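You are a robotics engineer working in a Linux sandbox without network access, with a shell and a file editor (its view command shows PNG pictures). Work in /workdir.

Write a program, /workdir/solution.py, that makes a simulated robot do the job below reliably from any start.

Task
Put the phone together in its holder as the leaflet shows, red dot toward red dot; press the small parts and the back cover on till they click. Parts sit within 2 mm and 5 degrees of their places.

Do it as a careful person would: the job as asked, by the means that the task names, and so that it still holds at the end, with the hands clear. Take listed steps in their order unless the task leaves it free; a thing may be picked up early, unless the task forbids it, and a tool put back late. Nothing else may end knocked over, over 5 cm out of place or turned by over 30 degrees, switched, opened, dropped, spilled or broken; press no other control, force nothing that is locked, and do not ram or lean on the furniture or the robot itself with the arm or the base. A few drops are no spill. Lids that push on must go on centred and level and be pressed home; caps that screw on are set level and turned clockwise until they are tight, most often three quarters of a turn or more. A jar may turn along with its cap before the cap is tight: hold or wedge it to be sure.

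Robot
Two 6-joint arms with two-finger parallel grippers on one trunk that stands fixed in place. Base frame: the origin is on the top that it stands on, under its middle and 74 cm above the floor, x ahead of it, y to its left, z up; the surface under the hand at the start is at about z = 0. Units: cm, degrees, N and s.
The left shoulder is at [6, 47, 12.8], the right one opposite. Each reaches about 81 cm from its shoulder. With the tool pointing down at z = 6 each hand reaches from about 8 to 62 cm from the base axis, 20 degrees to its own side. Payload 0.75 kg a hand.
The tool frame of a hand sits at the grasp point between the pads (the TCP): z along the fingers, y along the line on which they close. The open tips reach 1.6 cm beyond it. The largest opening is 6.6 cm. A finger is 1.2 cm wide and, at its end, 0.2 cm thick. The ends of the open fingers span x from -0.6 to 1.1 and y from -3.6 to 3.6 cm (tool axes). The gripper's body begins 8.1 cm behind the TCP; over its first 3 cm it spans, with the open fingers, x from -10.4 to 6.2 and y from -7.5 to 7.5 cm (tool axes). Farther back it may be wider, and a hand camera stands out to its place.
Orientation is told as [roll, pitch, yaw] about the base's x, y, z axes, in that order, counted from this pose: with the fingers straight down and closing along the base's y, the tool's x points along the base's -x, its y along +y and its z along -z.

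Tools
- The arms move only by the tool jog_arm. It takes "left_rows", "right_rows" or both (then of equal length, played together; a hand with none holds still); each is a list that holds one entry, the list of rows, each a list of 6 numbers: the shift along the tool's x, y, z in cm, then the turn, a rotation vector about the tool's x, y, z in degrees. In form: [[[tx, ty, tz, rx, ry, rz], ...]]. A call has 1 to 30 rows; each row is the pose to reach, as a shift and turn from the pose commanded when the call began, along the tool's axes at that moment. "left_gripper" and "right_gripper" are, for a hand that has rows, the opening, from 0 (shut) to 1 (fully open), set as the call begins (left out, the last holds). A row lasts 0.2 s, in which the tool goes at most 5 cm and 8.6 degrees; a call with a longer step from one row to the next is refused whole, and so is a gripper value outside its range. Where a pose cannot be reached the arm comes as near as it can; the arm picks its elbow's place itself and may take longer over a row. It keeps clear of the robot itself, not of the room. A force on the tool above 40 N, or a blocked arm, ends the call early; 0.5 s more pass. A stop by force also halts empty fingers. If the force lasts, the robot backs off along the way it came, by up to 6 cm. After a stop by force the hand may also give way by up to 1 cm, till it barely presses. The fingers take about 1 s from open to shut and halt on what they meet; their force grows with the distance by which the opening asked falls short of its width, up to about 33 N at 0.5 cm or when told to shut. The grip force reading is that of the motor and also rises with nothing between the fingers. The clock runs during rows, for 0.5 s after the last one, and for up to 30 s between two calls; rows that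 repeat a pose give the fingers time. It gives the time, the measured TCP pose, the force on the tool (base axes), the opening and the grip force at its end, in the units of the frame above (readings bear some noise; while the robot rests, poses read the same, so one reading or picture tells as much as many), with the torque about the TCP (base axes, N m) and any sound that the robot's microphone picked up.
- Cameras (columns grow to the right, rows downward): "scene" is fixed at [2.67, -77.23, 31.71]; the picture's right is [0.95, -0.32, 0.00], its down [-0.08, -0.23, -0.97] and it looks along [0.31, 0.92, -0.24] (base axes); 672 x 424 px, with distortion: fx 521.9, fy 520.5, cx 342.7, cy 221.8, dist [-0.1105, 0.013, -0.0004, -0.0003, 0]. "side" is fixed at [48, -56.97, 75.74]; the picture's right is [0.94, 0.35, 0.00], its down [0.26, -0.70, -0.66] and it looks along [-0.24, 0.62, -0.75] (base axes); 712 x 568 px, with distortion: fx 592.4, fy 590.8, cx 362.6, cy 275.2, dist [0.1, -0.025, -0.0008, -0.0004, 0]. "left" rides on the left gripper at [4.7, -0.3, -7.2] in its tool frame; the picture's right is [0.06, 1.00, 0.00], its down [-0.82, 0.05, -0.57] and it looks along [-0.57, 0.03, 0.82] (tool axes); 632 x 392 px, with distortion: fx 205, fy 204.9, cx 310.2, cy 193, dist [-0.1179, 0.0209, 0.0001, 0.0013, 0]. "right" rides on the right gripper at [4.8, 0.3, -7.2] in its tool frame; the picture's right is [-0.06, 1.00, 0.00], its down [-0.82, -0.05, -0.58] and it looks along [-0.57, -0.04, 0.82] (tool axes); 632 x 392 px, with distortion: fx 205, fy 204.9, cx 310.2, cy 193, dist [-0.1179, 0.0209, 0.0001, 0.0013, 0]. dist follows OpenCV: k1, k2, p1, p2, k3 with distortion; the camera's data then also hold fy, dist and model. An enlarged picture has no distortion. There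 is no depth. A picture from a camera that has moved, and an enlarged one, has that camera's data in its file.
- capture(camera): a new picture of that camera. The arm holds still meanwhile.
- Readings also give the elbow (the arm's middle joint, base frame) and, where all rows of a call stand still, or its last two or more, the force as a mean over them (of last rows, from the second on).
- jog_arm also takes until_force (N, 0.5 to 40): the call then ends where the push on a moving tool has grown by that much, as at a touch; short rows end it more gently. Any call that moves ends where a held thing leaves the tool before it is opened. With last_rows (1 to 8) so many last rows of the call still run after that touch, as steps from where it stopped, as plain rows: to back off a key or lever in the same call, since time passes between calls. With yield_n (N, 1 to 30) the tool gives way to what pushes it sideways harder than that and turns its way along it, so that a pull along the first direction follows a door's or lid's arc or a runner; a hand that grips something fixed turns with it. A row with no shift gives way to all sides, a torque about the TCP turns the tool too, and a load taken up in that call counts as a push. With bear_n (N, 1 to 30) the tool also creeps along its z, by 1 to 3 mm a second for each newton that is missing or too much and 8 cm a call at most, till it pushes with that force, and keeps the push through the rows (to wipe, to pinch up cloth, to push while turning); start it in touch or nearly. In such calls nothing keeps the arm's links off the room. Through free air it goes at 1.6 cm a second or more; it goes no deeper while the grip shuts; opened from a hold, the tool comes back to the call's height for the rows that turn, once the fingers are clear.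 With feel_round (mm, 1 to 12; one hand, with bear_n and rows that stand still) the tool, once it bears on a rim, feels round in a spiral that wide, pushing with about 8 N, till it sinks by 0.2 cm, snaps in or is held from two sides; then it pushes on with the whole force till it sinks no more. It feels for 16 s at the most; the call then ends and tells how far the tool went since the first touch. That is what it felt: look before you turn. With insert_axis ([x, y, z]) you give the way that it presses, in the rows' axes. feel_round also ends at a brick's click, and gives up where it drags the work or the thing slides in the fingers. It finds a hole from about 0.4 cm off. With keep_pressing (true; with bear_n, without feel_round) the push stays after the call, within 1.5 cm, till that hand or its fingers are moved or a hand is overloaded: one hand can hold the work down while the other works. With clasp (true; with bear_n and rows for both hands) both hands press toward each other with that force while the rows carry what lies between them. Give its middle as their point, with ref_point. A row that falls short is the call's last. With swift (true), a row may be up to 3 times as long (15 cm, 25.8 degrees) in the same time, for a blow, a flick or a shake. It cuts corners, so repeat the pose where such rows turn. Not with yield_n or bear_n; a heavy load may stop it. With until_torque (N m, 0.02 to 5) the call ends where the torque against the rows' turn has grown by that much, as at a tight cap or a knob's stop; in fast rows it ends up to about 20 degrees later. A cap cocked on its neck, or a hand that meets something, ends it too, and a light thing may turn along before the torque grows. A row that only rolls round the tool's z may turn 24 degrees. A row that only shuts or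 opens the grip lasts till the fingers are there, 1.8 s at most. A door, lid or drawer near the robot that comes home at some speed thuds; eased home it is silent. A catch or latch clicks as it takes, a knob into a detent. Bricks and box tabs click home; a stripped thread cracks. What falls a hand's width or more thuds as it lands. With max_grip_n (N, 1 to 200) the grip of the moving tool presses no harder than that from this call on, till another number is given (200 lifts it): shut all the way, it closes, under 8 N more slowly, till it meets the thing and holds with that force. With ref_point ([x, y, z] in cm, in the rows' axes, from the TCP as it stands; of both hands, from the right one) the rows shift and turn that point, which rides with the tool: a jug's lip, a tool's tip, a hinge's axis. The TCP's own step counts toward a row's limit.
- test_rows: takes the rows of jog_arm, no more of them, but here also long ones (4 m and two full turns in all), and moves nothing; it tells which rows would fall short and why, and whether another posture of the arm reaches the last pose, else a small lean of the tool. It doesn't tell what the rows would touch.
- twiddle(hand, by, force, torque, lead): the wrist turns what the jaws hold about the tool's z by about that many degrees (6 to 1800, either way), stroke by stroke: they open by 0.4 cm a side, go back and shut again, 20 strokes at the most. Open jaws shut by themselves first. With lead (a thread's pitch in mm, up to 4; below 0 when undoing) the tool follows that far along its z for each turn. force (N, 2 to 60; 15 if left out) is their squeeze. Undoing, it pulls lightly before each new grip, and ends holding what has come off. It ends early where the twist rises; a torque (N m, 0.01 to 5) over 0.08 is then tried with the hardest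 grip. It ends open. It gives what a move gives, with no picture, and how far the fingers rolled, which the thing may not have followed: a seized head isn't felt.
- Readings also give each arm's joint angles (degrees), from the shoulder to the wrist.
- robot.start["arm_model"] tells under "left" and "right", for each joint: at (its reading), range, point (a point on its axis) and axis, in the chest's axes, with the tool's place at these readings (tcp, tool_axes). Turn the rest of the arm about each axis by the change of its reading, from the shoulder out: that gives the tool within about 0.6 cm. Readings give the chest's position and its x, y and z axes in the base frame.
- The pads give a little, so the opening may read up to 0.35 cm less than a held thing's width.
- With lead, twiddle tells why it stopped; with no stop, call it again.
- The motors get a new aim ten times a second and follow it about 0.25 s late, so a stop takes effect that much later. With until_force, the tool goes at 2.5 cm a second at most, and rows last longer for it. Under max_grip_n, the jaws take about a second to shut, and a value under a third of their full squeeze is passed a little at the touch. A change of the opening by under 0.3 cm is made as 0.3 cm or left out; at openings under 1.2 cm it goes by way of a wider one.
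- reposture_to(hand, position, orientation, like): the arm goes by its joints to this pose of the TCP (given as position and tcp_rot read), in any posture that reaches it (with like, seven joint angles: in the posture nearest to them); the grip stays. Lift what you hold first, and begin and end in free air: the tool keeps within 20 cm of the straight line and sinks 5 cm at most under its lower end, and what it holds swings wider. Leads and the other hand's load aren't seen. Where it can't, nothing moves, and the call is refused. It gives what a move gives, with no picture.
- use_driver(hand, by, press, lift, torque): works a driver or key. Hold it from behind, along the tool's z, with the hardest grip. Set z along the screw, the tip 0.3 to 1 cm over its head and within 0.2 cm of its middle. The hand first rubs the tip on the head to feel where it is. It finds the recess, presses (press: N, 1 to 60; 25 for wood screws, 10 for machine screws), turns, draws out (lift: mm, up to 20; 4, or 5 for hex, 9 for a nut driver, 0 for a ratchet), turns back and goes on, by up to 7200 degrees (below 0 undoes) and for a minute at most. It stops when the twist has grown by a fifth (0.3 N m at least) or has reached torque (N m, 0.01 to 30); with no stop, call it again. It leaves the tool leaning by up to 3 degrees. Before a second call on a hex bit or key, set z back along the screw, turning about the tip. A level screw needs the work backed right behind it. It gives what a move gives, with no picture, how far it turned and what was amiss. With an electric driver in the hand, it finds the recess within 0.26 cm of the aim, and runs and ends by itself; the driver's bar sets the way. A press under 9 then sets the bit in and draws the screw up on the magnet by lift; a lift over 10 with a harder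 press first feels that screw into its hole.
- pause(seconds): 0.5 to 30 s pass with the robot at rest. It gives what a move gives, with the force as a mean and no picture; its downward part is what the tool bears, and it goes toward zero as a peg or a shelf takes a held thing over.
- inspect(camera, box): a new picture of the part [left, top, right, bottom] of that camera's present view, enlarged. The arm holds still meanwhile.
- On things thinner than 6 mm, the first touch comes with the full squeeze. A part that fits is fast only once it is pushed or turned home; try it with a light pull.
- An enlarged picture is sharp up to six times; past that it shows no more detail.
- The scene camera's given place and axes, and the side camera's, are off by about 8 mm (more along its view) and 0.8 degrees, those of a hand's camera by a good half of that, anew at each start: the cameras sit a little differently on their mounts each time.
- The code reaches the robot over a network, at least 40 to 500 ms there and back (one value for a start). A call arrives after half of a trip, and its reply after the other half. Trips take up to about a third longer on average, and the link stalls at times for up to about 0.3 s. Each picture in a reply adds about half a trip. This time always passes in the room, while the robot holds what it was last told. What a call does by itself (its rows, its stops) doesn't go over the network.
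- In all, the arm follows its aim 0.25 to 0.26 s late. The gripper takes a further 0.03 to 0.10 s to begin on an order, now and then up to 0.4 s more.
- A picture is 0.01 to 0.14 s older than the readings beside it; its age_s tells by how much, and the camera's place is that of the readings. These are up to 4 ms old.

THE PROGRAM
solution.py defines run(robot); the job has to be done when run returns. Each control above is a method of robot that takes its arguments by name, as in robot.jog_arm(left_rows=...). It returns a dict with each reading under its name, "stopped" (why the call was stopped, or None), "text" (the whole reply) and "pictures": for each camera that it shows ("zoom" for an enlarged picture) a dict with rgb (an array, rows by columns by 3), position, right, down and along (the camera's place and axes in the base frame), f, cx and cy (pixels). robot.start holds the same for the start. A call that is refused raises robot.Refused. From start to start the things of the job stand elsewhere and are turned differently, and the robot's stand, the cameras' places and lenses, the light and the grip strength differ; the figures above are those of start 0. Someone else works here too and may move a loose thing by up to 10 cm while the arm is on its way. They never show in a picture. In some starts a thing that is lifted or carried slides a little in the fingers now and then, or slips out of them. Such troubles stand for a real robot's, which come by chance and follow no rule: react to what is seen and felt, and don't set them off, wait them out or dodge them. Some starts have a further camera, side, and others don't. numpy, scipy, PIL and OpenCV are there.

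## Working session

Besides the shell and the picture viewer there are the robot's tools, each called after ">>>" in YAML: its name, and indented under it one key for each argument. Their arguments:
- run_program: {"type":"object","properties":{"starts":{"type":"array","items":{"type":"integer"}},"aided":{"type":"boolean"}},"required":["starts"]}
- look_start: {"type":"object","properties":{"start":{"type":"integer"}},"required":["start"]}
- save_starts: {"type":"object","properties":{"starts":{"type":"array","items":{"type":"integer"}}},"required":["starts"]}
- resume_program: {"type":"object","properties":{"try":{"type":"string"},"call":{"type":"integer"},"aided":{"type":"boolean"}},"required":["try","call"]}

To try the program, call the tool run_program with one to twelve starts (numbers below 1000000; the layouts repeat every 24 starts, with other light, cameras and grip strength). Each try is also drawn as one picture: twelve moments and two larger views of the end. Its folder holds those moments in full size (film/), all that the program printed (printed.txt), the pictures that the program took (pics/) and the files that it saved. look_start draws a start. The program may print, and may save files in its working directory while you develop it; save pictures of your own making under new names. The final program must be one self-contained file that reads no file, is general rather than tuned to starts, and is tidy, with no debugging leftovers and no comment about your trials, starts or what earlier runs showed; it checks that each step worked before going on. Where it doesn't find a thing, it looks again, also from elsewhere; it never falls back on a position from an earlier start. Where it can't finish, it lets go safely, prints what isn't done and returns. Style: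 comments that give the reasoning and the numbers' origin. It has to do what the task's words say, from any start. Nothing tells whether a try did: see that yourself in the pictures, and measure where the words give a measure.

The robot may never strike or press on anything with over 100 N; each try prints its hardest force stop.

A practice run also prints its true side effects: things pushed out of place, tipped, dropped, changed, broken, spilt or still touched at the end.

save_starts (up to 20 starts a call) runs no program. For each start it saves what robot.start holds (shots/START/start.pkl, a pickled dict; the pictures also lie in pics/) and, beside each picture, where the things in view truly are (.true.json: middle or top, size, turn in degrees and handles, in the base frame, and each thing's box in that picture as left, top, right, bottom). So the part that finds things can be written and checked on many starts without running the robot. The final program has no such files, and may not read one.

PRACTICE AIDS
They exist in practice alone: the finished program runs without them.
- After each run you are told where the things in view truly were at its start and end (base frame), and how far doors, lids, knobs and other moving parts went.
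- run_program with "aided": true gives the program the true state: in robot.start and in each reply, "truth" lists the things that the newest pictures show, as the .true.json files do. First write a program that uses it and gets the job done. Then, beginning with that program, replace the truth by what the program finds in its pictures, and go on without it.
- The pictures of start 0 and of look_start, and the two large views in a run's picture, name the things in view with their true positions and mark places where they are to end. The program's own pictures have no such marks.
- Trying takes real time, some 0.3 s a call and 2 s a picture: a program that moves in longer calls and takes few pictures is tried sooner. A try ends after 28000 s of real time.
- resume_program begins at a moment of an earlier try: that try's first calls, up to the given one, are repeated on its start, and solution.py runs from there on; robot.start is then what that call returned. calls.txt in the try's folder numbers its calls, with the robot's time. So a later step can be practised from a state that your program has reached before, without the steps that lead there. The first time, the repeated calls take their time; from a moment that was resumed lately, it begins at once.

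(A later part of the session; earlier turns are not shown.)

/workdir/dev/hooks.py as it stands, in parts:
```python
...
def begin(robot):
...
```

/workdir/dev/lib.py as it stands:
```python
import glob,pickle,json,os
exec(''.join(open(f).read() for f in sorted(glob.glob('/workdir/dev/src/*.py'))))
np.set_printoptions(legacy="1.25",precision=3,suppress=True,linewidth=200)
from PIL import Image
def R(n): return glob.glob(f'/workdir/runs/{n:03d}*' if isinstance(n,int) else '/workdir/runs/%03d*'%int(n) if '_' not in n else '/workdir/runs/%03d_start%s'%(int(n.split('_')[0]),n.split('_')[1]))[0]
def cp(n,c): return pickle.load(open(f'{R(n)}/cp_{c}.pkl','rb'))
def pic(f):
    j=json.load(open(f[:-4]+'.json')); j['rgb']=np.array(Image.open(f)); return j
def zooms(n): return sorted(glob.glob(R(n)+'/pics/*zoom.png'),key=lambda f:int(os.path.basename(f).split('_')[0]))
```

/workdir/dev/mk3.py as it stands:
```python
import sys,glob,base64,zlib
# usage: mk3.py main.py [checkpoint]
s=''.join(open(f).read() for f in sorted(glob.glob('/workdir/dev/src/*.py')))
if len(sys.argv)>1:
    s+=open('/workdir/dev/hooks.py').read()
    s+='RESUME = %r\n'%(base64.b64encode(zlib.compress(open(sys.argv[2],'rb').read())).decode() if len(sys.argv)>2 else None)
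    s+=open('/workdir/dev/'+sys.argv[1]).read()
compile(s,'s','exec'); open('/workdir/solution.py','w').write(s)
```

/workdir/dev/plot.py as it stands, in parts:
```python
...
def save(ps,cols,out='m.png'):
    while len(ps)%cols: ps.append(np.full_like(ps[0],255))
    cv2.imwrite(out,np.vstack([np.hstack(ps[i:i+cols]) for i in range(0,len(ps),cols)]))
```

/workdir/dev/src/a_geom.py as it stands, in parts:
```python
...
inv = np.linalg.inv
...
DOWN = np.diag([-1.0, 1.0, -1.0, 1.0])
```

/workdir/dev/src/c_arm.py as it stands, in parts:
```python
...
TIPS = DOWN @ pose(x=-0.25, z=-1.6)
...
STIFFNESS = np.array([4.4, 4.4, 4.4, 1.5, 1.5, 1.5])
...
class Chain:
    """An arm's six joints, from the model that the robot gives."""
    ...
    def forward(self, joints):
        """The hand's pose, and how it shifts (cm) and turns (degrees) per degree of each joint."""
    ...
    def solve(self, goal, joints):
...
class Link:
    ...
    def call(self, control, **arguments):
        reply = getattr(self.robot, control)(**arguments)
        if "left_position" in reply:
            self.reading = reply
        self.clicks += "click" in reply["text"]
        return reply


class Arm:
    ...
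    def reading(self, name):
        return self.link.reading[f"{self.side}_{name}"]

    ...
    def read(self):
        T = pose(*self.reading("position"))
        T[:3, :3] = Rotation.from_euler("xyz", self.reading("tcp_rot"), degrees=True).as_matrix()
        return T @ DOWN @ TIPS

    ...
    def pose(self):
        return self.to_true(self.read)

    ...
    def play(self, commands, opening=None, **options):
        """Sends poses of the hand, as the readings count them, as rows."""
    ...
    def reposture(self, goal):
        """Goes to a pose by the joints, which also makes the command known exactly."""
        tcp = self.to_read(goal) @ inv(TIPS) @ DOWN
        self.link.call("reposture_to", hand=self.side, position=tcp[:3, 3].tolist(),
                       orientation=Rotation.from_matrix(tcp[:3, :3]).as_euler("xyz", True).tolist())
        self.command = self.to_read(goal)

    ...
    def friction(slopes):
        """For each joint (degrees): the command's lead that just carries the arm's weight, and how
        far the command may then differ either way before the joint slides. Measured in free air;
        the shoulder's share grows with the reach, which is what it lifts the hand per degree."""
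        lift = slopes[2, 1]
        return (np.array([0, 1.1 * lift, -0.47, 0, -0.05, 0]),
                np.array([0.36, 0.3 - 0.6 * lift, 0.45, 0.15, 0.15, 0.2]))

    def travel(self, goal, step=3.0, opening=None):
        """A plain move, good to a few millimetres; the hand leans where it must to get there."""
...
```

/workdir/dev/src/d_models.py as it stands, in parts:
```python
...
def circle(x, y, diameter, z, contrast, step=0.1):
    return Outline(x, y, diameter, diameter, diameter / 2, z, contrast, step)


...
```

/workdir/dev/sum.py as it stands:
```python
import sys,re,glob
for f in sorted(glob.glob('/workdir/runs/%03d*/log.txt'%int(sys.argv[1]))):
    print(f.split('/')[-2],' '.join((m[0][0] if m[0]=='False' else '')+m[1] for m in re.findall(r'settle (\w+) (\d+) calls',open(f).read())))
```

```bash
cd /workdir/dev; python3 sum.py 38; grep -v settle ../runs/038*/log.txt | cut -c1-90 | head -75; grep travel ../runs/038*/log.txt | tail -12
```

```text
038_start0 20 20 4 F30 F23 F24 F28 F29 5 10 5 22 5 13 7 13
[6 12s] travel far 0 [-0.15  0.12  0.39  0.54 -0.05  0.09]
[7 13s] travel far 1 [-0.11  0.07  0.39  0.36 -0.18  0.09]
[8 14s] travel far 2 [-0.07  0.05  0.36  0.36 -0.18  0.09]
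[8 14s]       creep [-0.07  0.05  0.36  0.36 -0.18  0.09]
[9 21s]       creep [-0.05 -0.05  0.33 -0.04 -0.09 -0.01]
[10 28s]       creep [ 0.    0.12  0.66  0.31 -0.27  0.09]
[11 34s]       creep [ 0.    0.3   0.61  0.8  -0.18 -0.01]
[12 40s]       creep [ 0.01  0.18  0.46  0.49 -0.13 -0.01]
[13 46s]       creep [ 0.05  0.13  0.43  0.31 -0.27  0.09]
[14 53s]       creep [ 0.07  0.29  0.36  0.67 -0.22 -0.01]
[15 59s]       creep [-0.01  0.19  0.28  0.4  -0.09 -0.01]
[16 65s]       creep [ 0.01  0.12  0.31  0.18 -0.09 -0.01]
[17 71s]       creep [ 0.06  0.15  0.25  0.27 -0.13 -0.01]
[18 77s]       creep [ 0.06  0.17  0.19  0.27 -0.13 -0.01]
[19 83s]       creep [ 0.06  0.16  0.15  0.27 -0.13  0.09]
[20 89s]       creep [ 0.05  0.11  0.06  0.09 -0.04  0.09]
[21 95s]       creep [-0.01  0.01 -0.05 -0.09  0.04  0.09]
[22 100s]       creep [-0.09  0.02  0.26  0.18  0.13 -0.01]
[23 107s]       creep [ 0.07  0.11  0.24  0.45 -0.22 -0.01]
[24 114s]       creep [-0.01  0.07  0.12  0.22 -0.   -0.01]
[25 120s]       creep [ 0.04 -0.03  0.06  0.04 -0.13 -0.01]
[26 126s]       creep [-0.04  0.02 -0.    0.13  0.04 -0.01]
[27 133s]       creep [-0.01 -0.03 -0.02  0.04  0.09 -0.01]
[28 139s]       creep [-0.01 -0.02 -0.38  0.13  0.04 -0.01]
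[29 146s]       creep [ 0.02  0.02 -0.22  0.36 -0.18 -0.01]
[30 152s]       creep [-0.01 -0.03 -0.06  0.36 -0.18 -0.01]
[31 157s]       creep [-0.17 -0.11  0.01  0.18  0.13 -0.01]
[32 164s]       creep [-0.09 -0.11  0.02  0.22 -0.   -0.01]
[33 171s]       creep [-0.08 -0.1  -0.    0.22 -0.   -0.01]
[34 178s]       creep [-0.08 -0.12 -0.    0.22 -0.   -0.01]
[35 184s]       creep [-0.07 -0.11 -0.02  0.31 -0.05  0.09]
[36 191s]       creep [-0.07 -0.1  -0.09  0.18 -0.09  0.09]
[37 196s]       creep [-0.06 -0.07  0.16  0.45 -0.22  0.09]
[38 203s]       creep [-0.13 -0.09  0.27  0.36  0.04 -0.01]
[39 210s]       creep [-0.06 -0.05  0.32  0.45 -0.   -0.01]
[40 217s]       creep [ 0.04  0.09  0.56  0.8  -0.18 -0.01]
[41 222s]       creep [ 0.07 -0.06  0.4   0.4  -0.31  0.09]
[42 229s]       creep [-0.02  0.06  0.34  0.72 -0.14  0.09]
[43 235s]       creep [ 0.1   0.03  0.21  0.58 -0.4   0.09]
[44 242s]       creep [-0.02  0.03  0.15  0.45 -0.22  0.09]
[45 248s]       creep [-0.03 -0.02  0.12  0.31 -0.05  0.09]
[46 254s]       creep [ 0.05  0.04  0.3   0.54 -0.27  0.09]
[47 260s]       creep [-0.07 -0.01 -0.    0.36  0.04  0.09]
[50 271s] travel far 0 [ 0.09  0.04  0.32  0.28 -0.12 -0.11]
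[51 272s] travel far 1 [ 0.05  0.15  0.28  0.5  -0.11 -0.11]
[52 274s] travel far 2 [-0.    0.02  0.03  0.22  0.01 -0.11]
[52 274s]       creep [-0.    0.02  0.03  0.22  0.01 -0.11]
[53 277s]       creep [ 0.04 -0.05 -0.    0.    0.   -0.11]
[54 284s]       creep [ 0.02 -0.05 -0.    0.    0.   -0.01]
[55 291s]       creep [ 0.   -0.03  0.02 -0.04 -0.09  0.09]
[56 296s]       creep [-0.01 -0.01 -0.4   0.05 -0.13  0.19]
[57 302s]       creep [ 0.01  0.03 -0.36  0.14 -0.17  0.19]
[58 309s]       creep [-0.    0.02 -0.35  0.2  -0.3   0.19]
[59 316s]       creep [-0.14 -0.19 -0.17 -0.13 -0.05  0.19]
[60 322s]       creep [-0.1  -0.02  0.11  0.37 -0.16  0.19]
[61 329s]       creep [-0.01 -0.03  0.29  0.29 -0.34  0.19]
[62 336s]       creep [ 0.06  0.28  0.45  1.05 -0.35  0.19]
[63 343s]       creep [ 0.01  0.16  0.62  0.69 -0.41  0.19]
[64 349s]       creep [ 0.16  0.36  0.49  1.24 -0.65  0.19]
[65 356s]       creep [ 0.07  0.32  0.44  1.1  -0.48  0.19]
[66 362s]       creep [ 0.03  0.32  0.34  1.01 -0.44  0.19]
[67 368s]       creep [ 0.08  0.22  0.28  0.75 -0.54  0.19]
[68 374s]       creep [ 0.07  0.21  0.17  0.75 -0.54  0.19]
[69 381s]       creep [ 0.02  0.22  0.1   0.69 -0.41  0.19]
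[70 387s]       creep [-0.06  0.06  0.12  0.24 -0.21  0.19]
[71 393s]       creep [-0.05  0.1   0.09  0.37 -0.16  0.19]
[72 399s]       creep [ 0.08  0.19  0.03  0.65 -0.5   0.19]
[73 405s]       creep [-0.07  0.08 -0.02  0.31 -0.03  0.19]
[74 412s]       creep [-0.01  0.14  0.13  0.46 -0.2   0.19]
[75 418s]       creep [ 0.11  0.19  0.04  0.75 -0.54  0.19]
[76 424s]       creep [-0.07 -0.11 -0.18 -0.04 -0.09  0.19]
[77 429s]       creep [ 0.02  0.05  0.07  0.38 -0.38  0.19]
[78 434s]       creep [-0.09  0.   -0.13  0.28 -0.12  0.19]
[79 441s]       creep [-0.06 -0.11 -0.02  0.18 -0.08  0.19]
[80 447s]       creep [-0.04 -0.11  0.09  0.09 -0.04  0.19]
[202 1178s] travel near 0 [ 0.02 -0.04  0.12 -0.13 -0.05  0.06]
[203 1179s] travel near 1 [ 0.11  0.09  0.1   0.32 -0.26  0.06]
[204 1181s] travel near 2 [ 0.08  0.04  0.08  0.14 -0.17  0.06]
[221 1280s] travel near 0 [-0.05 -0.01  0.12 -0.06  0.13 -0.01]
[222 1281s] travel near 1 [ 0.01  0.07  0.12  0.19 -0.07 -0.01]
[223 1283s] travel near 2 [ 0.01  0.06  0.09  0.19 -0.07 -0.01]
[252 1450s] travel near 0 [ 0.01  0.03  0.16 -0.05  0.13 -0.08]
[253 1451s] travel near 1 [ 0.06  0.15  0.12  0.27 -0.12  0.02]
[254 1453s] travel near 2 [ 0.04  0.07  0.1   0.09 -0.04  0.02]
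[274 1571s] travel near 0 [-0.07 -0.03  0.14 -0.09  0.04 -0.01]
[275 1572s] travel near 1 [-0.01  0.15  0.14  0.37 -0.16 -0.01]
[276 1574s] travel near 2 [-0.02  0.12  0.12  0.27 -0.12 -0.01]
```

```bash
cd /workdir/dev; cat > r2.py <<'EOF'
def run(robot):
    job=begin(robot); a=job.arms['right']; a.reposture(pose(28,-42,22)); job.arms['left'].reposture(pose(28,42,22))
    out={}
    G=pose(28.9,3.4,7,66); a.travel(G); C=a.command
    u=np.array([np.cos(1.15),np.sin(1.15),0])
    for dn,d in (('rad',-u),('z',np.array([0,0,1.]))):
      for tag in ('yield1','yield3','ramp','repost','plain1'):
        a.reposture(pose(*-2.5*d*[.3,.3,1])@C); a.reposture(C)
        for i in range(16):
            H=pose(*.04*i*d)@C
            if tag=='repost': a.reposture(H)
            elif tag=='plain1': a.play([H])
            elif tag=='ramp': a.play([pose(*.04*(i-1+s)*d)@C for s in np.arange(1,9)/8],yield_n=30)
            else: a.play([H]*int(tag[-1]),yield_n=30)
            out.setdefault(dn+tag,[]).append(np.r_[(a.read[:3,3]-C[:3,3])@np.c_[u,[-u[1],u[0],0],[0,0,1]],np.array(a.reading('joint angles'))[Chain.JOINTS],a.reading('contact_force')@u,job.link.reading['time_s']])
    pickle.dump(out,open('rec.pkl','wb'))
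EOF
python3 mk3.py r2.py; cat > an3.py <<'EOF'
from lib import *
import sys
out=pickle.load(open(R(int(sys.argv[1]))+'/rec.pkl','rb'))
for tag,L in out.items():
    L=np.array(L); print(tag,'dt %.1f'%np.diff(L[:,-1]).mean())
    for n,c,k in (('rad',0,100),('z',2,100),('j3',5,10),('j5',7,10)): print('   ',n,' '.join('%4d'%round(k*(v-L[0,c])) for v in L[:,c]))
    print('    F',' '.join('%4.0f'%v for v in L[:,9]))
EOF
```

```text
(no output)
```

>>> run_program:
  starts: [0]

```text
start 0: the program ran to its end; ended at 234 s after 183 calls; force stops 0; side effects: none; picture: runs/039_start0/film.png
truly, at the start (base frame, cm): phone frame middle [28.1, 29.3, 1.8], turned -79.0 degrees; main board middle [36.6, 37.7, 1.5], turned -79.0 degrees; charging board middle [33.8, -10.2, 1.6], turned -84.0 degrees; phone battery middle [25.6, -30.5, 1.6], turned -84.0 degrees; large camera middle [38.1, 30.3, 1.6], turned -79.0 degrees; small camera middle [39.1, 24.8, 1.6], turned -79.0 degrees; loudspeaker middle [32.0, -15.8, 1.6], turned -84.0 degrees; vibration motor middle [36.8, -15.3, 1.6], turned -84.0 degrees; board shield middle [37.8, -25.9, 1.4], turned -84.0 degrees; connector strip middle [33.0, -26.3, 1.3], turned -84.0 degrees; back cover middle [24.2, -16.8, 1.5], turned -84.0 degrees; blue parts board middle [30.3, -21.4, 0.7], turned -84.0 degrees; blue parts board middle [33.2, 30.4, 0.7], turned -79.0 degrees; leaflet middle [62.0, 4.0, 13.3], turned -87.0 degrees
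truly, at the end (base frame, cm): phone frame middle [28.1, 29.3, 1.8], turned -79.0 degrees; main board middle [36.6, 37.7, 1.5], turned -79.0 degrees; charging board middle [33.8, -10.2, 1.6], turned -84.0 degrees; phone battery middle [25.6, -30.5, 1.6], turned -84.0 degrees; large camera middle [38.1, 30.3, 1.6], turned -79.0 degrees; small camera middle [39.1, 24.8, 1.6], turned -79.0 degrees; loudspeaker middle [32.0, -15.8, 1.6], turned -84.0 degrees; vibration motor middle [36.8, -15.3, 1.6], turned -84.0 degrees; board shield middle [37.8, -25.9, 1.4], turned -84.0 degrees; connector strip middle [33.0, -26.3, 1.3], turned -84.0 degrees; back cover middle [24.2, -16.8, 1.5], turned -84.0 degrees; blue parts board middle [33.2, 30.4, 0.7], turned -79.0 degrees; blue parts board middle [30.3, -21.4, 0.7], turned -84.0 degrees; leaflet middle [62.0, 4.0, 13.3], turned -87.0 degrees
```

```bash
cd /workdir/dev; python3 an3.py 39
```

```text
radyield1 dt 0.9
    rad    0    0   -5   -9   -9  -11  -27  -27  -31  -34  -34  -38  -50  -52  -53  -57
    z    0    1    8    8    9    8    4    4    1    1    2    2   11   11   12   13
    j3    0    0    3    6    6    7   16   16   19   21   21   24   30   31   31   33
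    j5    0    0   -1   -3   -3   -4   -8   -8   -9  -10  -10  -12  -14  -14  -14  -15
    F   10    9    9    9    9   10   10    9    9    9    9   11    9    9    9    9
radyield3 dt 1.3
    rad    0   -1   -4   -5   -7  -17  -18  -20  -22  -26  -38  -41  -44  -48  -53  -56
    z    0    2    1    0    1   -1    1   -1   -1    1    0   -1   -1    1    1   -1
    j3    0    0    3    4    5   13   13   15   16   17   24   25   27   29   31   34
    j5    0    0   -2   -3   -3   -7   -7   -8   -8   -9  -12  -12  -13  -14  -15  -16
    F   10    9    9    9    9   10    9    9    9    9    9    9    9    9    9   10
radramp dt 2.3
    rad    0   -3   -4   -6   -8  -21  -22  -23  -32  -35  -36  -38  -44  -59  -60  -59
    z    0   -1    2    3    6    8    5    7   -5   -2   -2   -1   -2   -1    2    6
    j3    0    3    4    6    7   13   15   16   22   23   24   26   27   35   36   36
    j5    0   -2   -2   -3   -4   -7   -8   -8  -12  -12  -12  -13  -13  -17  -17  -17
    F    9    9    8    9    9    7   10    8    8    8    8    9    9   10    9    7
radrepost dt 0.9
    rad    0    0   -9  -10  -10  -18  -20  -21  -22  -38  -38  -39  -48  -48  -49  -61
    z    0    1    1    2    3   -1   -1    0   -3   -1    0    1    9   10   11    4
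    j3    0    0    7    8    8   14   15   15   16   23   23   23   29   29   30   37
    j5    0    0   -4   -4   -4   -7   -7   -7   -8  -11  -11  -11  -13  -13  -13  -17
    F    9   10   10    9    9   10    9   10   10    9    9    9    9    9    7    9
radplain1 dt 0.9
    rad    0    0   -2   -8   -9  -19  -21  -21  -24  -25  -25  -28  -41  -42  -53  -54
    z    0    2   -1   -2   -2   -1   -1    0   -3   -1    0   -4   -2   -1   -2   -1
    j3    0    0    2    9    9   15   16   16   18   18   18   19   26   26   33   34
    j5    0    0   -2   -5   -6   -8   -8   -9   -9  -10  -10  -10  -13  -13  -16  -17
    F    9   10   10   10    9    9   11    9    9    9   10    9   10    8   10   10
zyield1 dt 0.9
    rad    0    1    1    2   -2   -1    0   -6   -5   -4   -3   -2   -5   -4   -3   -9
    z    0    1    2    2    3    4    5    7    8   10   25   26   27   28   29   32
    j3    0    0    0   -1   -1   -1   -1   -2   -2   -2   -5   -5   -5   -6   -6   -6
    j5    0    0    1    1    2    2    2    4    4    4    6    6    7    7    7    9
    F   -6   -6   -3   -3   -5   -5   -5   -6   -4   -4   -3   -1   -4   -4   -4   -5
zyield3 dt 1.3
    rad    0    1    2    0   -5   -4   -2   -1  -10   -9   -7   -5   -4   -4   -4   -9
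    z    0    1    2    3    5    7    8    9   12   15   32   34   35   37   40   42
    j3    0    0    0   -1   -1   -1   -2   -2   -3   -3   -6   -7   -7   -7   -8   -8
    j5    0    0    0    1    3    3    3    3    5    5    8    8    8    8    9   10
    F   -2   -3   -2   -4   -4   -5   -4   -3   -4   -4   -7   -6   -3   -2   -5   -4
zramp dt 2.3
    rad    0    4    9   11   12    6    8    8    7   11   10    9    9    7   11    5
    z    0    8   23   25   27   29   33   37   40   44   47   49   51   54   56   60
    j3    0   -2   -5   -5   -6   -6   -7   -8   -8   -9   -9  -10  -11  -11  -12  -12
    j5    0    1    3    3    3    6    6    6    7    7    8    9    9   10   10   12
    F   -4   -5   -6   -2   -2   -6   -4   -4   -3   -4   -3   -4   -3   -3   -4   -5
zrepost dt 0.9
    rad    0    1    3   -2   -1   -1    2    3    3    4   -3   -2    3    4    5    0
    z    0    2    3    4    7    8   26   28   28   29   31   31   46   48   48   50
    j3    0   -1   -1   -1   -2   -2   -6   -6   -6   -6   -6   -7  -10  -10  -10  -10
    j5    0    0    0    2    2    2    5    5    5    5    7    7    9   10    9   11
    F   -5   -6   -4   -3   -2   -2   -7   -1   -1   -1   -4   -4   -7   -1   -1   -5
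zplain1 dt 0.9
    rad    0    3    4    3    3    5    9   10   10   11   11   13   13   12   11    6
    z    0   13   17   35   37   38   56   57   58   58   59   60   59   59   60   60
    j3    0   -3   -4   -7   -7   -8  -11  -11  -11  -11  -12  -12  -12  -11  -11  -12
    j5    0    2    3    6    6    6    8    8    8    8    8    8    8    8    8   10
    F   -5   -5   -5   -7   -6   -5   -6   -2   -3   -1   -4    4    3    1   -0   -1
```

```bash
cd /workdir/dev; cat > r2.py <<'EOF'
def run(robot):
    job=begin(robot); a=job.arms['right']; a.reposture(pose(28,-42,22)); job.arms['left'].reposture(pose(28,42,22))
    out={}
    G=pose(28.9,3.4,7,66); a.travel(G)
    u=np.array([np.cos(1.15),np.sin(1.15),0])
    sw=np.r_[0:6,6:-6:-1,-6:6,6:-1:-1]*.02
    for tag in ('repost','like','yield1','plain1'):
        q0=a.joints; C=a.chain.forward(q0+a.friction(a.chain.forward(q0)[1])[0])[0]
        off=np.array(a.reading('joint angles'))[Chain.JOINTS]-q0
        a.reposture(C)
        for x in sw:
            H=pose(*x*u)@C
            if tag=='repost': a.reposture(H)
            elif tag=='like':
                tcp=H@inv(TIPS)@DOWN; q=a.chain.solve(H,q0)+off
                job.link.call('reposture_to',hand='right',position=tcp[:3,3].tolist(),orientation=Rotation.from_matrix(tcp[:3,:3]).as_euler('xyz',True).tolist(),like=np.insert(q,2,0).tolist()); a.command=H
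            elif tag=='plain1': a.play([H])
            else: a.play([H],yield_n=30)
            out.setdefault(tag,[]).append(np.r_[(a.read[:3,3]-C[:3,3])@np.c_[u,[-u[1],u[0],0],[0,0,1]],np.array(a.reading('joint angles'))[Chain.JOINTS],a.reading('contact_force')@u,x])
    pickle.dump(out,open('rec.pkl','wb'))
EOF
python3 mk3.py r2.py; cat > an3.py <<'EOF'
from lib import *
import sys
out=pickle.load(open(R(int(sys.argv[1]))+'/rec.pkl','rb'))
for tag,L in out.items():
    L=np.array(L); print(tag)
    for n,c,k in (('x',10,100),('r',0,100),('z',2,100),('3',5,10)): print(n,''.join('%4d'%round(k*(v-L[0,c])) for v in L[:,c]))
    print('F',''.join('%4.0f'%v for v in L[:,9]))
EOF
```

```text
(no output)
```

>>> run_program:
  starts: [0]

```text
start 0: the program ran to its end; ended at 149 s after 155 calls; force stops 0; side effects: none; picture: runs/040_start0/film.png
truly, at the start (base frame, cm): phone frame middle [28.1, 29.3, 1.8], turned -79.0 degrees; main board middle [36.6, 37.7, 1.5], turned -79.0 degrees; charging board middle [33.8, -10.2, 1.6], turned -84.0 degrees; phone battery middle [25.6, -30.5, 1.6], turned -84.0 degrees; large camera middle [38.1, 30.3, 1.6], turned -79.0 degrees; small camera middle [39.1, 24.8, 1.6], turned -79.0 degrees; loudspeaker middle [32.0, -15.8, 1.6], turned -84.0 degrees; vibration motor middle [36.8, -15.3, 1.6], turned -84.0 degrees; board shield middle [37.8, -25.9, 1.4], turned -84.0 degrees; connector strip middle [33.0, -26.3, 1.3], turned -84.0 degrees; back cover middle [24.2, -16.8, 1.5], turned -84.0 degrees; blue parts board middle [30.3, -21.4, 0.7], turned -84.0 degrees; blue parts board middle [33.2, 30.4, 0.7], turned -79.0 degrees; leaflet middle [62.0, 4.0, 13.3], turned -87.0 degrees
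truly, at the end (base frame, cm): phone frame middle [28.1, 29.3, 1.8], turned -79.0 degrees; main board middle [36.6, 37.7, 1.5], turned -79.0 degrees; charging board middle [33.8, -10.2, 1.6], turned -84.0 degrees; phone battery middle [25.6, -30.5, 1.6], turned -84.0 degrees; large camera middle [38.1, 30.3, 1.6], turned -79.0 degrees; small camera middle [39.1, 24.8, 1.6], turned -79.0 degrees; loudspeaker middle [32.0, -15.8, 1.6], turned -84.0 degrees; vibration motor middle [36.8, -15.3, 1.6], turned -84.0 degrees; board shield middle [37.8, -25.9, 1.4], turned -84.0 degrees; connector strip middle [33.0, -26.3, 1.3], turned -84.0 degrees; back cover middle [24.2, -16.8, 1.5], turned -84.0 degrees; blue parts board middle [30.3, -21.4, 0.7], turned -84.0 degrees; blue parts board middle [33.2, 30.4, 0.7], turned -79.0 degrees; leaflet middle [62.0, 4.0, 13.3], turned -87.0 degrees
```

```bash
cd /workdir/dev; python3 an3.py 40
```

```text
repost
x    0   2   4   6   8  10  12  10   8   6   4   2   0  -2  -4  -6  -8 -10 -12 -10  -8  -6  -4  -2   0   2   4   6   8  10  12  10   8   6   4   2   0
r    0   0   0   1  -2  -2   0   0   0   1   1   1   7   7   6   9   8   7   6   5   5   4  -1  -1  -1  -1  -1  -8  -7  -6  -5  -3  -2  -2   0   3   2
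z    0   1   1   1   8   8   8   8   8   8   8   8   8   6   5  -6  -7  -8  -9 -10 -10 -11 -12 -12 -12 -12 -12  -7  -6  -5  -4  -3  -3  -2  -3  -2  -3
3    0   0   0   0  -2  -2  -2  -2  -2  -3  -3  -3  -3  -3  -2   0   0   0   1   1   1   1   2   2   2   2   2   1   0   0  -1  -1  -1  -1  -2  -2  -2
F   -2  -2  -2  -2  -7  -4  -3  -3  -2  -3  -3  -2   1   2   2   4   4   4   4   3   5   5   4  -1  -1  -0   0  -7  -7  -6  -7  -6  -6  -5  -5   2   1
like
x    0   2   4   6   8  10  12  10   8   6   4   2   0  -2  -4  -6  -8 -10 -12 -10  -8  -6  -4  -2   0   2   4   6   8  10  12  10   8   6   4   2   0
r    0   0  -1  -1  -3  -3  -2  -2   0   1   1   2   2   1   1   0  -1  -2  -2  -3  -3  -5  -5  -5  -5 -12 -11 -11 -10  -9  -3  -2   0   1   1   3   3
z    0  -1  -1  -2  -2  -1   0   0   1   1   2   2   1   1   0 -15 -16 -17 -17 -18 -18 -19 -19 -19 -19 -21 -19 -18 -17 -16  -1   0   1   1   1   1   1
3    0   0   0   0   0  -1  -1  -1  -1  -2  -2  -2  -2  -2  -2   2   2   2   2   3   3   3   3   3   3   3   3   3   3   2   0  -1  -1  -1  -2  -2  -2
F    2   1   1  -0  -5  -6  -5  -6  -5  -5  -4   1   1   1   1   5   6   5   5   5   5   3   3   1   2  -5  -5  -5  -4  -4  -8  -7  -5  -4  -4   2   2
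yield1
x    0   2   4   6   8  10  12  10   8   6   4   2   0  -2  -4  -6  -8 -10 -12 -10  -8  -6  -4  -2   0   2   4   6   8  10  12  10   8   6   4   2   0
r    0   0  -1  -3  -2  -1   0   0   0   1   2   2   2   2   2   0  -1  -1  -2  -3  -3  -5  -5  -6  -6 -10 -10  -9  -7  -3  -2  -1   1   2   3   4   4
z    0  -1  -1  -1  -1   0   1   1   1   1   1   1   1   0   0 -14 -15 -15 -16 -16 -17 -17 -18 -18 -18 -15 -14 -13 -12   0   1   2   3   3   4   2   1
3    0   0   0   0   0  -1  -1  -1  -1  -2  -2  -2  -2  -2  -2   1   1   2   2   2   2   3   3   3   3   3   2   2   2  -1  -1  -2  -2  -2  -2  -3  -2
F    2   1   2  -5  -6  -5  -5  -5  -5  -4  -5   0   0   1   0   5   5   4   5   4   4   4   3   1   1  -6  -6  -6  -6  -7  -7  -7  -6  -6  -6   2   2
plain1
x    0   2   4   6   8  10  12  10   8   6   4   2   0  -2  -4  -6  -8 -10 -12 -10  -8  -6  -4  -2   0   2   4   6   8  10  12  10   8   6   4   2   0
r    0  -1  -4  -3  -2  -2  -1  -1  -1   0   0   1   2   8   8   9   9  -2  -2 -17 -17 -14 -13 -12 -12  -9  -8  -7  -7  -2  -2  -1  -7  -7   3   6  -2
z    0   0   0   1   1   2   2   3   3   3   3   2   2   5   3  -5  -6 -31 -31 -30 -28 -20 -19 -18 -17  -8  -7  -6  -6  -8  -8  -7  -7  -6  -6  -4  -7
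3    0   0   0  -1  -1  -1  -1  -2  -2  -2  -2  -2  -2  -2  -2  -1  -1   4   4   4   4   3   2   2   2   1   0   0   0   0   0   0   0  -1  -1  -1   0
F    2   0  -7  -5  -7  -6  -3  -6  -4  -3  -2  -3  -2   2   3   4   4   5   4  -2  -1  -6  -1  -1  -1  -6  -6  -2  -1  -2  -2   2  -6  -1   2   3  -4
```

```bash
cd /workdir/dev; cat > r2.py <<'EOF'
def run(robot):
    job=begin(robot); a=job.arms['right']; a.reposture(pose(28,-42,22)); job.arms['left'].reposture(pose(28,42,22))
    out={}
    G=pose(28.9,-10,8,66)
    sw=np.r_[0:36,36:-4:-2]*.04
    for j in (0,1,2,4):
        a.travel(G); q0=a.joints; a.reposture(a.chain.forward(q0+a.friction(a.chain.forward(q0)[1])[0])[0]); job.link.call('pause',seconds=20)
        q0=a.joints; T0,S=a.chain.forward(q0); qc=q0+a.friction(S)[0]; r0=a.read
        for x in sw*(.5 if j==4 else 1):
            a.play([a.chain.forward(qc+np.eye(6)[j]*x)[0]],yield_n=30)
            T=a.read; F=np.array(a.reading('contact_force')); M=np.array(a.reading('torque'))+np.cross(((T@inv(TIPS))[:3,3]-T[:3,3])/100,F)
            tau=np.degrees(S[:3]).T@F/100+S[3:].T@M
            out.setdefault(j,[]).append(np.r_[x,(T[:3,3]-r0[:3,3])@S[:3,j]/(S[:3,j]@S[:3,j]),np.array(a.reading('joint angles'))[Chain.JOINTS],-tau/STIFFNESS])
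    pickle.dump(out,open('rec.pkl','wb'))
EOF
python3 mk3.py r2.py; cat > an3.py <<'EOF'
from lib import *
import sys
out=pickle.load(open(R(int(sys.argv[1]))+'/rec.pkl','rb'))
im=np.full((900,1100,3),255,'u1')
cols=[(255,0,0),(0,160,0),(0,0,255),(200,200,0),(200,0,200),(0,200,200)]
for n,(j,L) in enumerate(out.items()):
    L=np.array(L); ox,oy=(n%2)*550+30,(n//2)*450+300
    def line(y,c,w=1): cv2.polylines(im,[np.int32(np.c_[ox+9*np.arange(len(y)),oy-190*y])],False,c,w,cv2.LINE_AA)
    for v in np.arange(-.6,1.5,.2): line(np.full(len(L),v),(225,225,225) if abs(v)>.01 else (120,120,120))
    line(L[:,0],(0,0,0)); line(L[:,1],(0,0,0),2)
    for k in range(6): line(L[:,8+k],cols[k],2 if k==j else 1)
    cv2.putText(im,'joint %d'%j,(ox,oy-250),0,.6,(0,0,0)); print(j,np.ptp(L[:,2:8],axis=0))
Image.fromarray(im).save('m.png')
EOF
```

```text
(no output)
```

>>> run_program:
  starts: [0]

```text
start 0: the program ran to its end; ended at 306 s after 238 calls; force stops 0; side effects: none; picture: runs/041_start0/film.png
truly, at the start (base frame, cm): phone frame middle [28.1, 29.3, 1.8], turned -79.0 degrees; main board middle [36.6, 37.7, 1.5], turned -79.0 degrees; charging board middle [33.8, -10.2, 1.6], turned -84.0 degrees; phone battery middle [25.6, -30.5, 1.6], turned -84.0 degrees; large camera middle [38.1, 30.3, 1.6], turned -79.0 degrees; small camera middle [39.1, 24.8, 1.6], turned -79.0 degrees; loudspeaker middle [32.0, -15.8, 1.6], turned -84.0 degrees; vibration motor middle [36.8, -15.3, 1.6], turned -84.0 degrees; board shield middle [37.8, -25.9, 1.4], turned -84.0 degrees; connector strip middle [33.0, -26.3, 1.3], turned -84.0 degrees; back cover middle [24.2, -16.8, 1.5], turned -84.0 degrees; blue parts board middle [30.3, -21.4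, 0.7], turned -84.0 degrees; blue parts board middle [33.2, 30.4, 0.7], turned -79.0 degrees; leaflet middle [62.0, 4.0, 13.3], turned -87.0 degrees
truly, at the end (base frame, cm): phone frame middle [28.1, 29.3, 1.8], turned -79.0 degrees; main board middle [36.6, 37.7, 1.5], turned -79.0 degrees; charging board middle [33.8, -10.2, 1.6], turned -84.0 degrees; phone battery middle [25.6, -30.5, 1.6], turned -84.0 degrees; large camera middle [38.1, 30.3, 1.6], turned -79.0 degrees; small camera middle [39.1, 24.8, 1.6], turned -79.0 degrees; loudspeaker middle [32.0, -15.8, 1.6], turned -84.0 degrees; vibration motor middle [36.8, -15.3, 1.6], turned -84.0 degrees; board shield middle [37.8, -25.9, 1.4], turned -84.0 degrees; connector strip middle [33.0, -26.3, 1.3], turned -84.0 degrees; back cover middle [24.2, -16.8, 1.5], turned -84.0 degrees; blue parts board middle [30.3, -21.4, 0.7], turned -84.0 degrees; blue parts board middle [33.2, 30.4, 0.7], turned -79.0 degrees; leaflet middle [62.0, 4.0, 13.3], turned -87.0 degrees
```

```bash
cd /workdir/dev; python3 an3.py 41
```

```text
0 [1.1 0.2 0.6 0.2 0.4 0.3]
1 [0.1 1.  0.2 0.3 0.6 0.1]
2 [0.2 0.  1.3 0.4 0.8 0.1]
4 [0.1 0.1 0.3 0.3 0.5 0.1]
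```

View /workdir/dev/m.png

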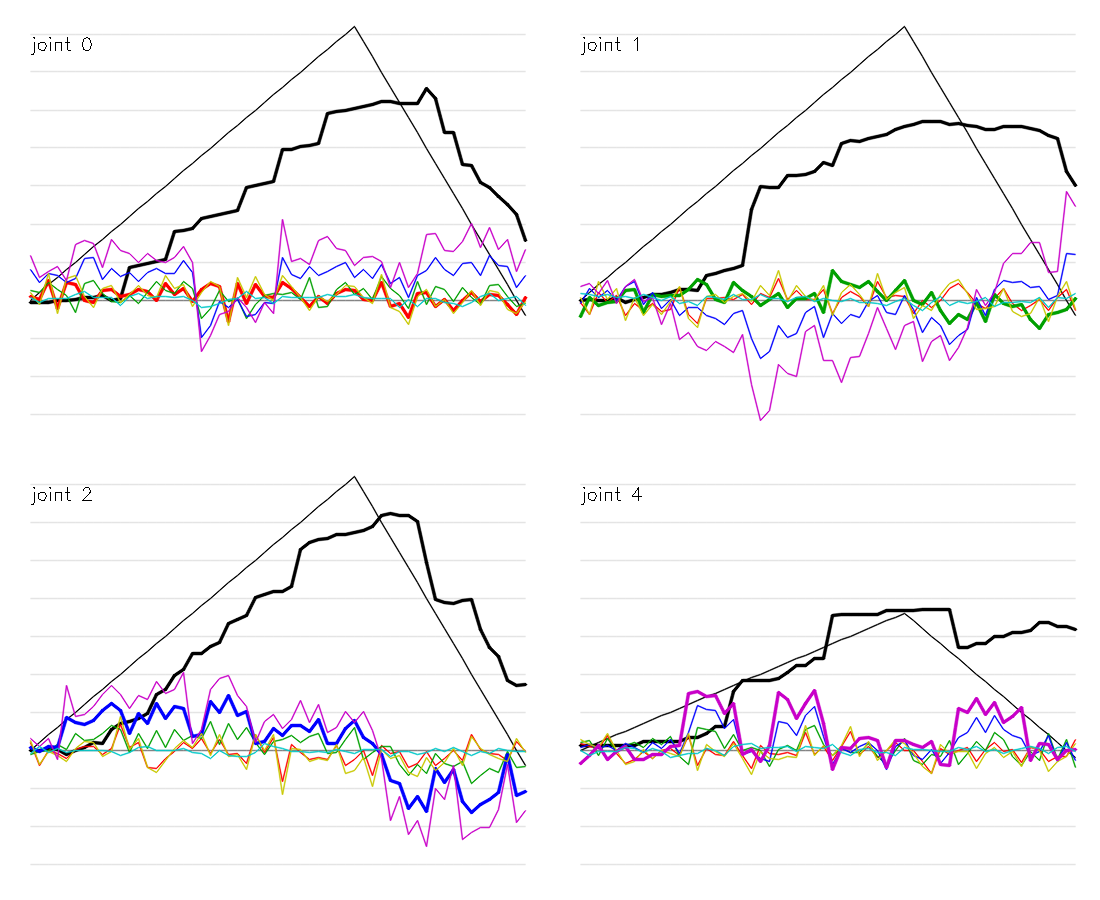

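```bash
cd /workdir/dev; cat > r2.py <<'EOF'
def run(robot):
    job=begin(robot); a=job.arms['right']; a.reposture(pose(28,-42,22)); job.arms['left'].reposture(pose(28,42,22))
    out={}; rng=np.random.default_rng(0)
    G=pose(28.9,3.4,7,66); a.travel(G)
    u=np.array([np.cos(1.15),np.sin(1.15),0])
    for tag,d in (('y',[0,.1,0,0,0,0]),('x',[.2,0,0,0,0,0]),('z',[0,0,.25,0,0,0]),('rx',[0,0,0,.25,0,0])):
        job.link.call('pause',seconds=10)
        q0=a.joints; C=a.chain.forward(q0+a.friction(a.chain.forward(q0)[1])[0])[0]
        a.reposture(C); tcp=C@inv(TIPS)@DOWN; P=np.r_[tcp[:3,3],Rotation.from_matrix(tcp[:3,:3]).as_euler('xyz',True)]
        for x in rng.permutation(np.linspace(-1,1,50)):
            p=P+x*np.array(d); job.link.call('reposture_to',hand='right',position=p[:3].tolist(),orientation=p[3:].tolist())
            out.setdefault(tag,[]).append(np.r_[p[np.argmax(d)],(a.read[:3,3]-C[:3,3])@np.c_[u,[-u[1],u[0],0],[0,0,1]],a.reading('contact_force')@u])
    pickle.dump(out,open('rec.pkl','wb'))
EOF
python3 mk3.py r2.py; cat > an3.py <<'EOF'
from lib import *
import sys
out=pickle.load(open(R(int(sys.argv[1]))+'/rec.pkl','rb'))
im=np.full((700,1100,3),255,'u1')
for n,(j,L) in enumerate(out.items()):
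    L=np.array(L); ox,oy=(n%2)*550+30,(n//2)*350+175
    x=(L[:,0]-L[:,0].min())/np.ptp(L[:,0])*480+ox
    for v in (-10,-5,0,5,10): cv2.line(im,(ox,oy-v*14),(ox+480,oy-v*14),(220,220,220))
    for k in range(len(L)):
        cv2.circle(im,(int(x[k]),int(oy-14*L[k,4])),4,(255-5*k,0,5*k),-1)
        cv2.circle(im,(int(x[k]),int(oy-500*(L[k,1]-L[:,1].mean()))),2,(0,170,0),-1)
        cv2.circle(im,(int(x[k]),int(oy-500*(L[k,3]-L[:,3].mean()))),2,(0,0,0),-1)
    cv2.putText(im,'%s %.3f..%.3f'%(j,L[:,0].min(),L[:,0].max()),(ox,oy-150),0,.6,(0,0,0))
Image.fromarray(im).save('m.png')
EOF
```

```text
(no output)
```

>>> run_program:
  starts: [0]

```text
start 0: the program ran to its end; ended at 240 s after 211 calls; force stops 0; side effects: none; picture: runs/042_start0/film.png
truly, at the start (base frame, cm): phone frame middle [28.1, 29.3, 1.8], turned -79.0 degrees; main board middle [36.6, 37.7, 1.5], turned -79.0 degrees; charging board middle [33.8, -10.2, 1.6], turned -84.0 degrees; phone battery middle [25.6, -30.5, 1.6], turned -84.0 degrees; large camera middle [38.1, 30.3, 1.6], turned -79.0 degrees; small camera middle [39.1, 24.8, 1.6], turned -79.0 degrees; loudspeaker middle [32.0, -15.8, 1.6], turned -84.0 degrees; vibration motor middle [36.8, -15.3, 1.6], turned -84.0 degrees; board shield middle [37.8, -25.9, 1.4], turned -84.0 degrees; connector strip middle [33.0, -26.3, 1.3], turned -84.0 degrees; back cover middle [24.2, -16.8, 1.5], turned -84.0 degrees; blue parts board middle [30.3, -21.4, 0.7], turned -84.0 degrees; blue parts board middle [33.2, 30.4, 0.7], turned -79.0 degrees; leaflet middle [62.0, 4.0, 13.3], turned -87.0 degrees
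truly, at the end (base frame, cm): phone frame middle [28.1, 29.3, 1.8], turned -79.0 degrees; main board middle [36.6, 37.7, 1.5], turned -79.0 degrees; charging board middle [33.8, -10.2, 1.6], turned -84.0 degrees; phone battery middle [25.6, -30.5, 1.6], turned -84.0 degrees; large camera middle [38.1, 30.3, 1.6], turned -79.0 degrees; small camera middle [39.1, 24.8, 1.6], turned -79.0 degrees; loudspeaker middle [32.0, -15.8, 1.6], turned -84.0 degrees; vibration motor middle [36.8, -15.3, 1.6], turned -84.0 degrees; board shield middle [37.8, -25.9, 1.4], turned -84.0 degrees; connector strip middle [33.0, -26.3, 1.3], turned -84.0 degrees; back cover middle [24.2, -16.8, 1.5], turned -84.0 degrees; blue parts board middle [30.3, -21.4, 0.7], turned -84.0 degrees; blue parts board middle [33.2, 30.4, 0.7], turned -79.0 degrees; leaflet middle [62.0, 4.0, 13.3], turned -87.0 degrees
```

```bash
cd /workdir/dev; python3 an3.py 42
```

```text
(no output)
```

View /workdir/dev/m.png

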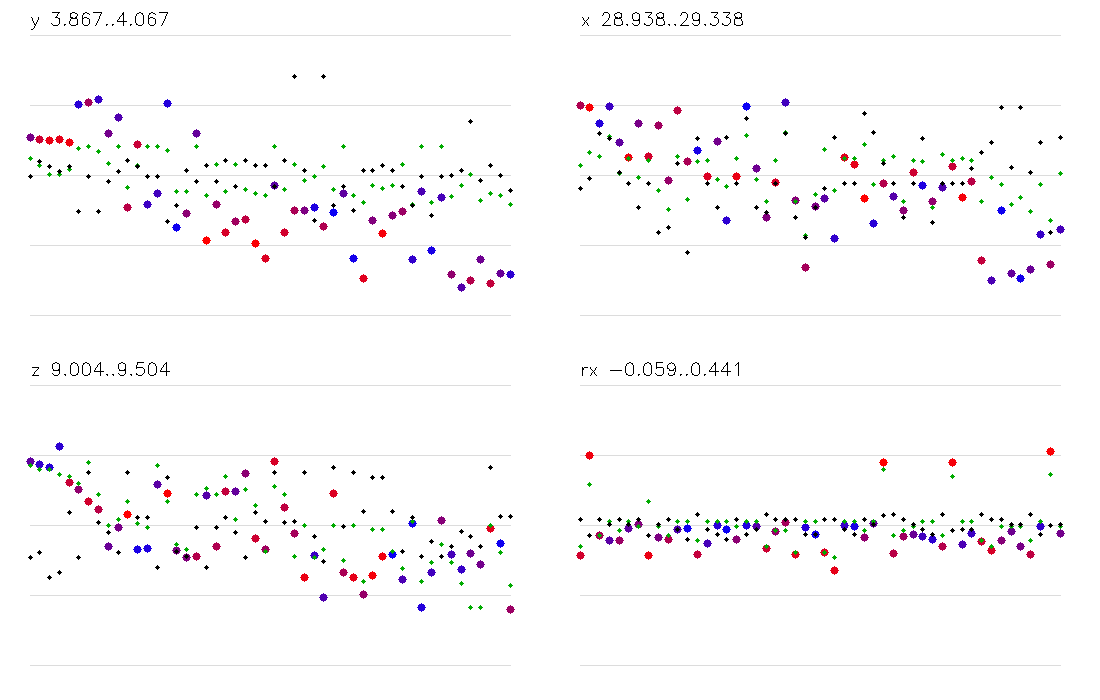

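```bash
cd /workdir/dev; cat > r2.py <<'EOF'
def run(robot):
    job=begin(robot); a=job.arms['right']; a.reposture(pose(28,-42,22)); job.arms['left'].reposture(pose(28,42,22))
    out={}; rng=np.random.default_rng(0)
    G=pose(28.9,3.4,7,66); a.travel(G)
    u=np.array([np.cos(1.15),np.sin(1.15),0])
    for tag,j,amp,k in (('yield j2',1,.15,dict(yield_n=30)),('yield j1',0,.12,dict(yield_n=30)),('plain j2',1,.15,{}),('yield j2 big',1,.3,dict(yield_n=30))):
        job.link.call('pause',seconds=10)
        q0=a.joints; qc=q0+a.friction(a.chain.forward(q0)[1])[0]; C=a.chain.forward(qc)[0]
        a.reposture(C)
        for x in rng.permutation(np.linspace(-1,1,40)):
            a.play([pose(y=.05*x)@a.chain.forward(qc+np.eye(6)[j]*amp*s)[0] for s in (1,-1,1,-1,1,-1,0)],**k)
            out.setdefault(tag,[]).append(np.r_[x*.05,(a.read[:3,3]-C[:3,3])@np.c_[u,[-u[1],u[0],0],[0,0,1]],a.reading('contact_force')@u])
    pickle.dump(out,open('rec.pkl','wb'))
EOF
python3 mk3.py r2.py
```

```text
(no output)
```

>>> run_program:
  starts: [0]

```text
start 0: the program ran to its end; ended at 395 s after 171 calls; force stops 0; side effects: none; picture: runs/043_start0/film.png
truly, at the start (base frame, cm): phone frame middle [28.1, 29.3, 1.8], turned -79.0 degrees; main board middle [36.6, 37.7, 1.5], turned -79.0 degrees; charging board middle [33.8, -10.2, 1.6], turned -84.0 degrees; phone battery middle [25.6, -30.5, 1.6], turned -84.0 degrees; large camera middle [38.1, 30.3, 1.6], turned -79.0 degrees; small camera middle [39.1, 24.8, 1.6], turned -79.0 degrees; loudspeaker middle [32.0, -15.8, 1.6], turned -84.0 degrees; vibration motor middle [36.8, -15.3, 1.6], turned -84.0 degrees; board shield middle [37.8, -25.9, 1.4], turned -84.0 degrees; connector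 strip middle [33.0, -26.3, 1.3], turned -84.0 degrees; back cover middle [24.2, -16.8, 1.5], turned -84.0 degrees; blue parts board middle [30.3, -21.4, 0.7], turned -84.0 degrees; blue parts board middle [33.2, 30.4, 0.7], turned -79.0 degrees; leaflet middle [62.0, 4.0, 13.3], turned -87.0 degrees
truly, at the end (base frame, cm): phone frame middle [28.1, 29.3, 1.8], turned -79.0 degrees; main board middle [36.6, 37.7, 1.5], turned -79.0 degrees; charging board middle [33.8, -10.2, 1.6], turned -84.0 degrees; phone battery middle [25.6, -30.5, 1.6], turned -84.0 degrees; large camera middle [38.1, 30.3, 1.6], turned -79.0 degrees; small camera middle [39.1, 24.8, 1.6], turned -79.0 degrees; loudspeaker middle [32.0, -15.8, 1.6], turned -84.0 degrees; vibration motor middle [36.8, -15.3, 1.6], turned -84.0 degrees; board shield middle [37.8, -25.9, 1.4], turned -84.0 degrees; connector strip middle [33.0, -26.3, 1.3], turned -84.0 degrees; back cover middle [24.2, -16.8, 1.5], turned -84.0 degrees; blue parts board middle [30.3, -21.4, 0.7], turned -84.0 degrees; blue parts board middle [33.2, 30.4, 0.7], turned -79.0 degrees; leaflet middle [62.0, 4.0, 13.3], turned -87.0 degrees
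```

```bash
cd /workdir/dev; python3 an3.py 43
```

```text
(no output)
```

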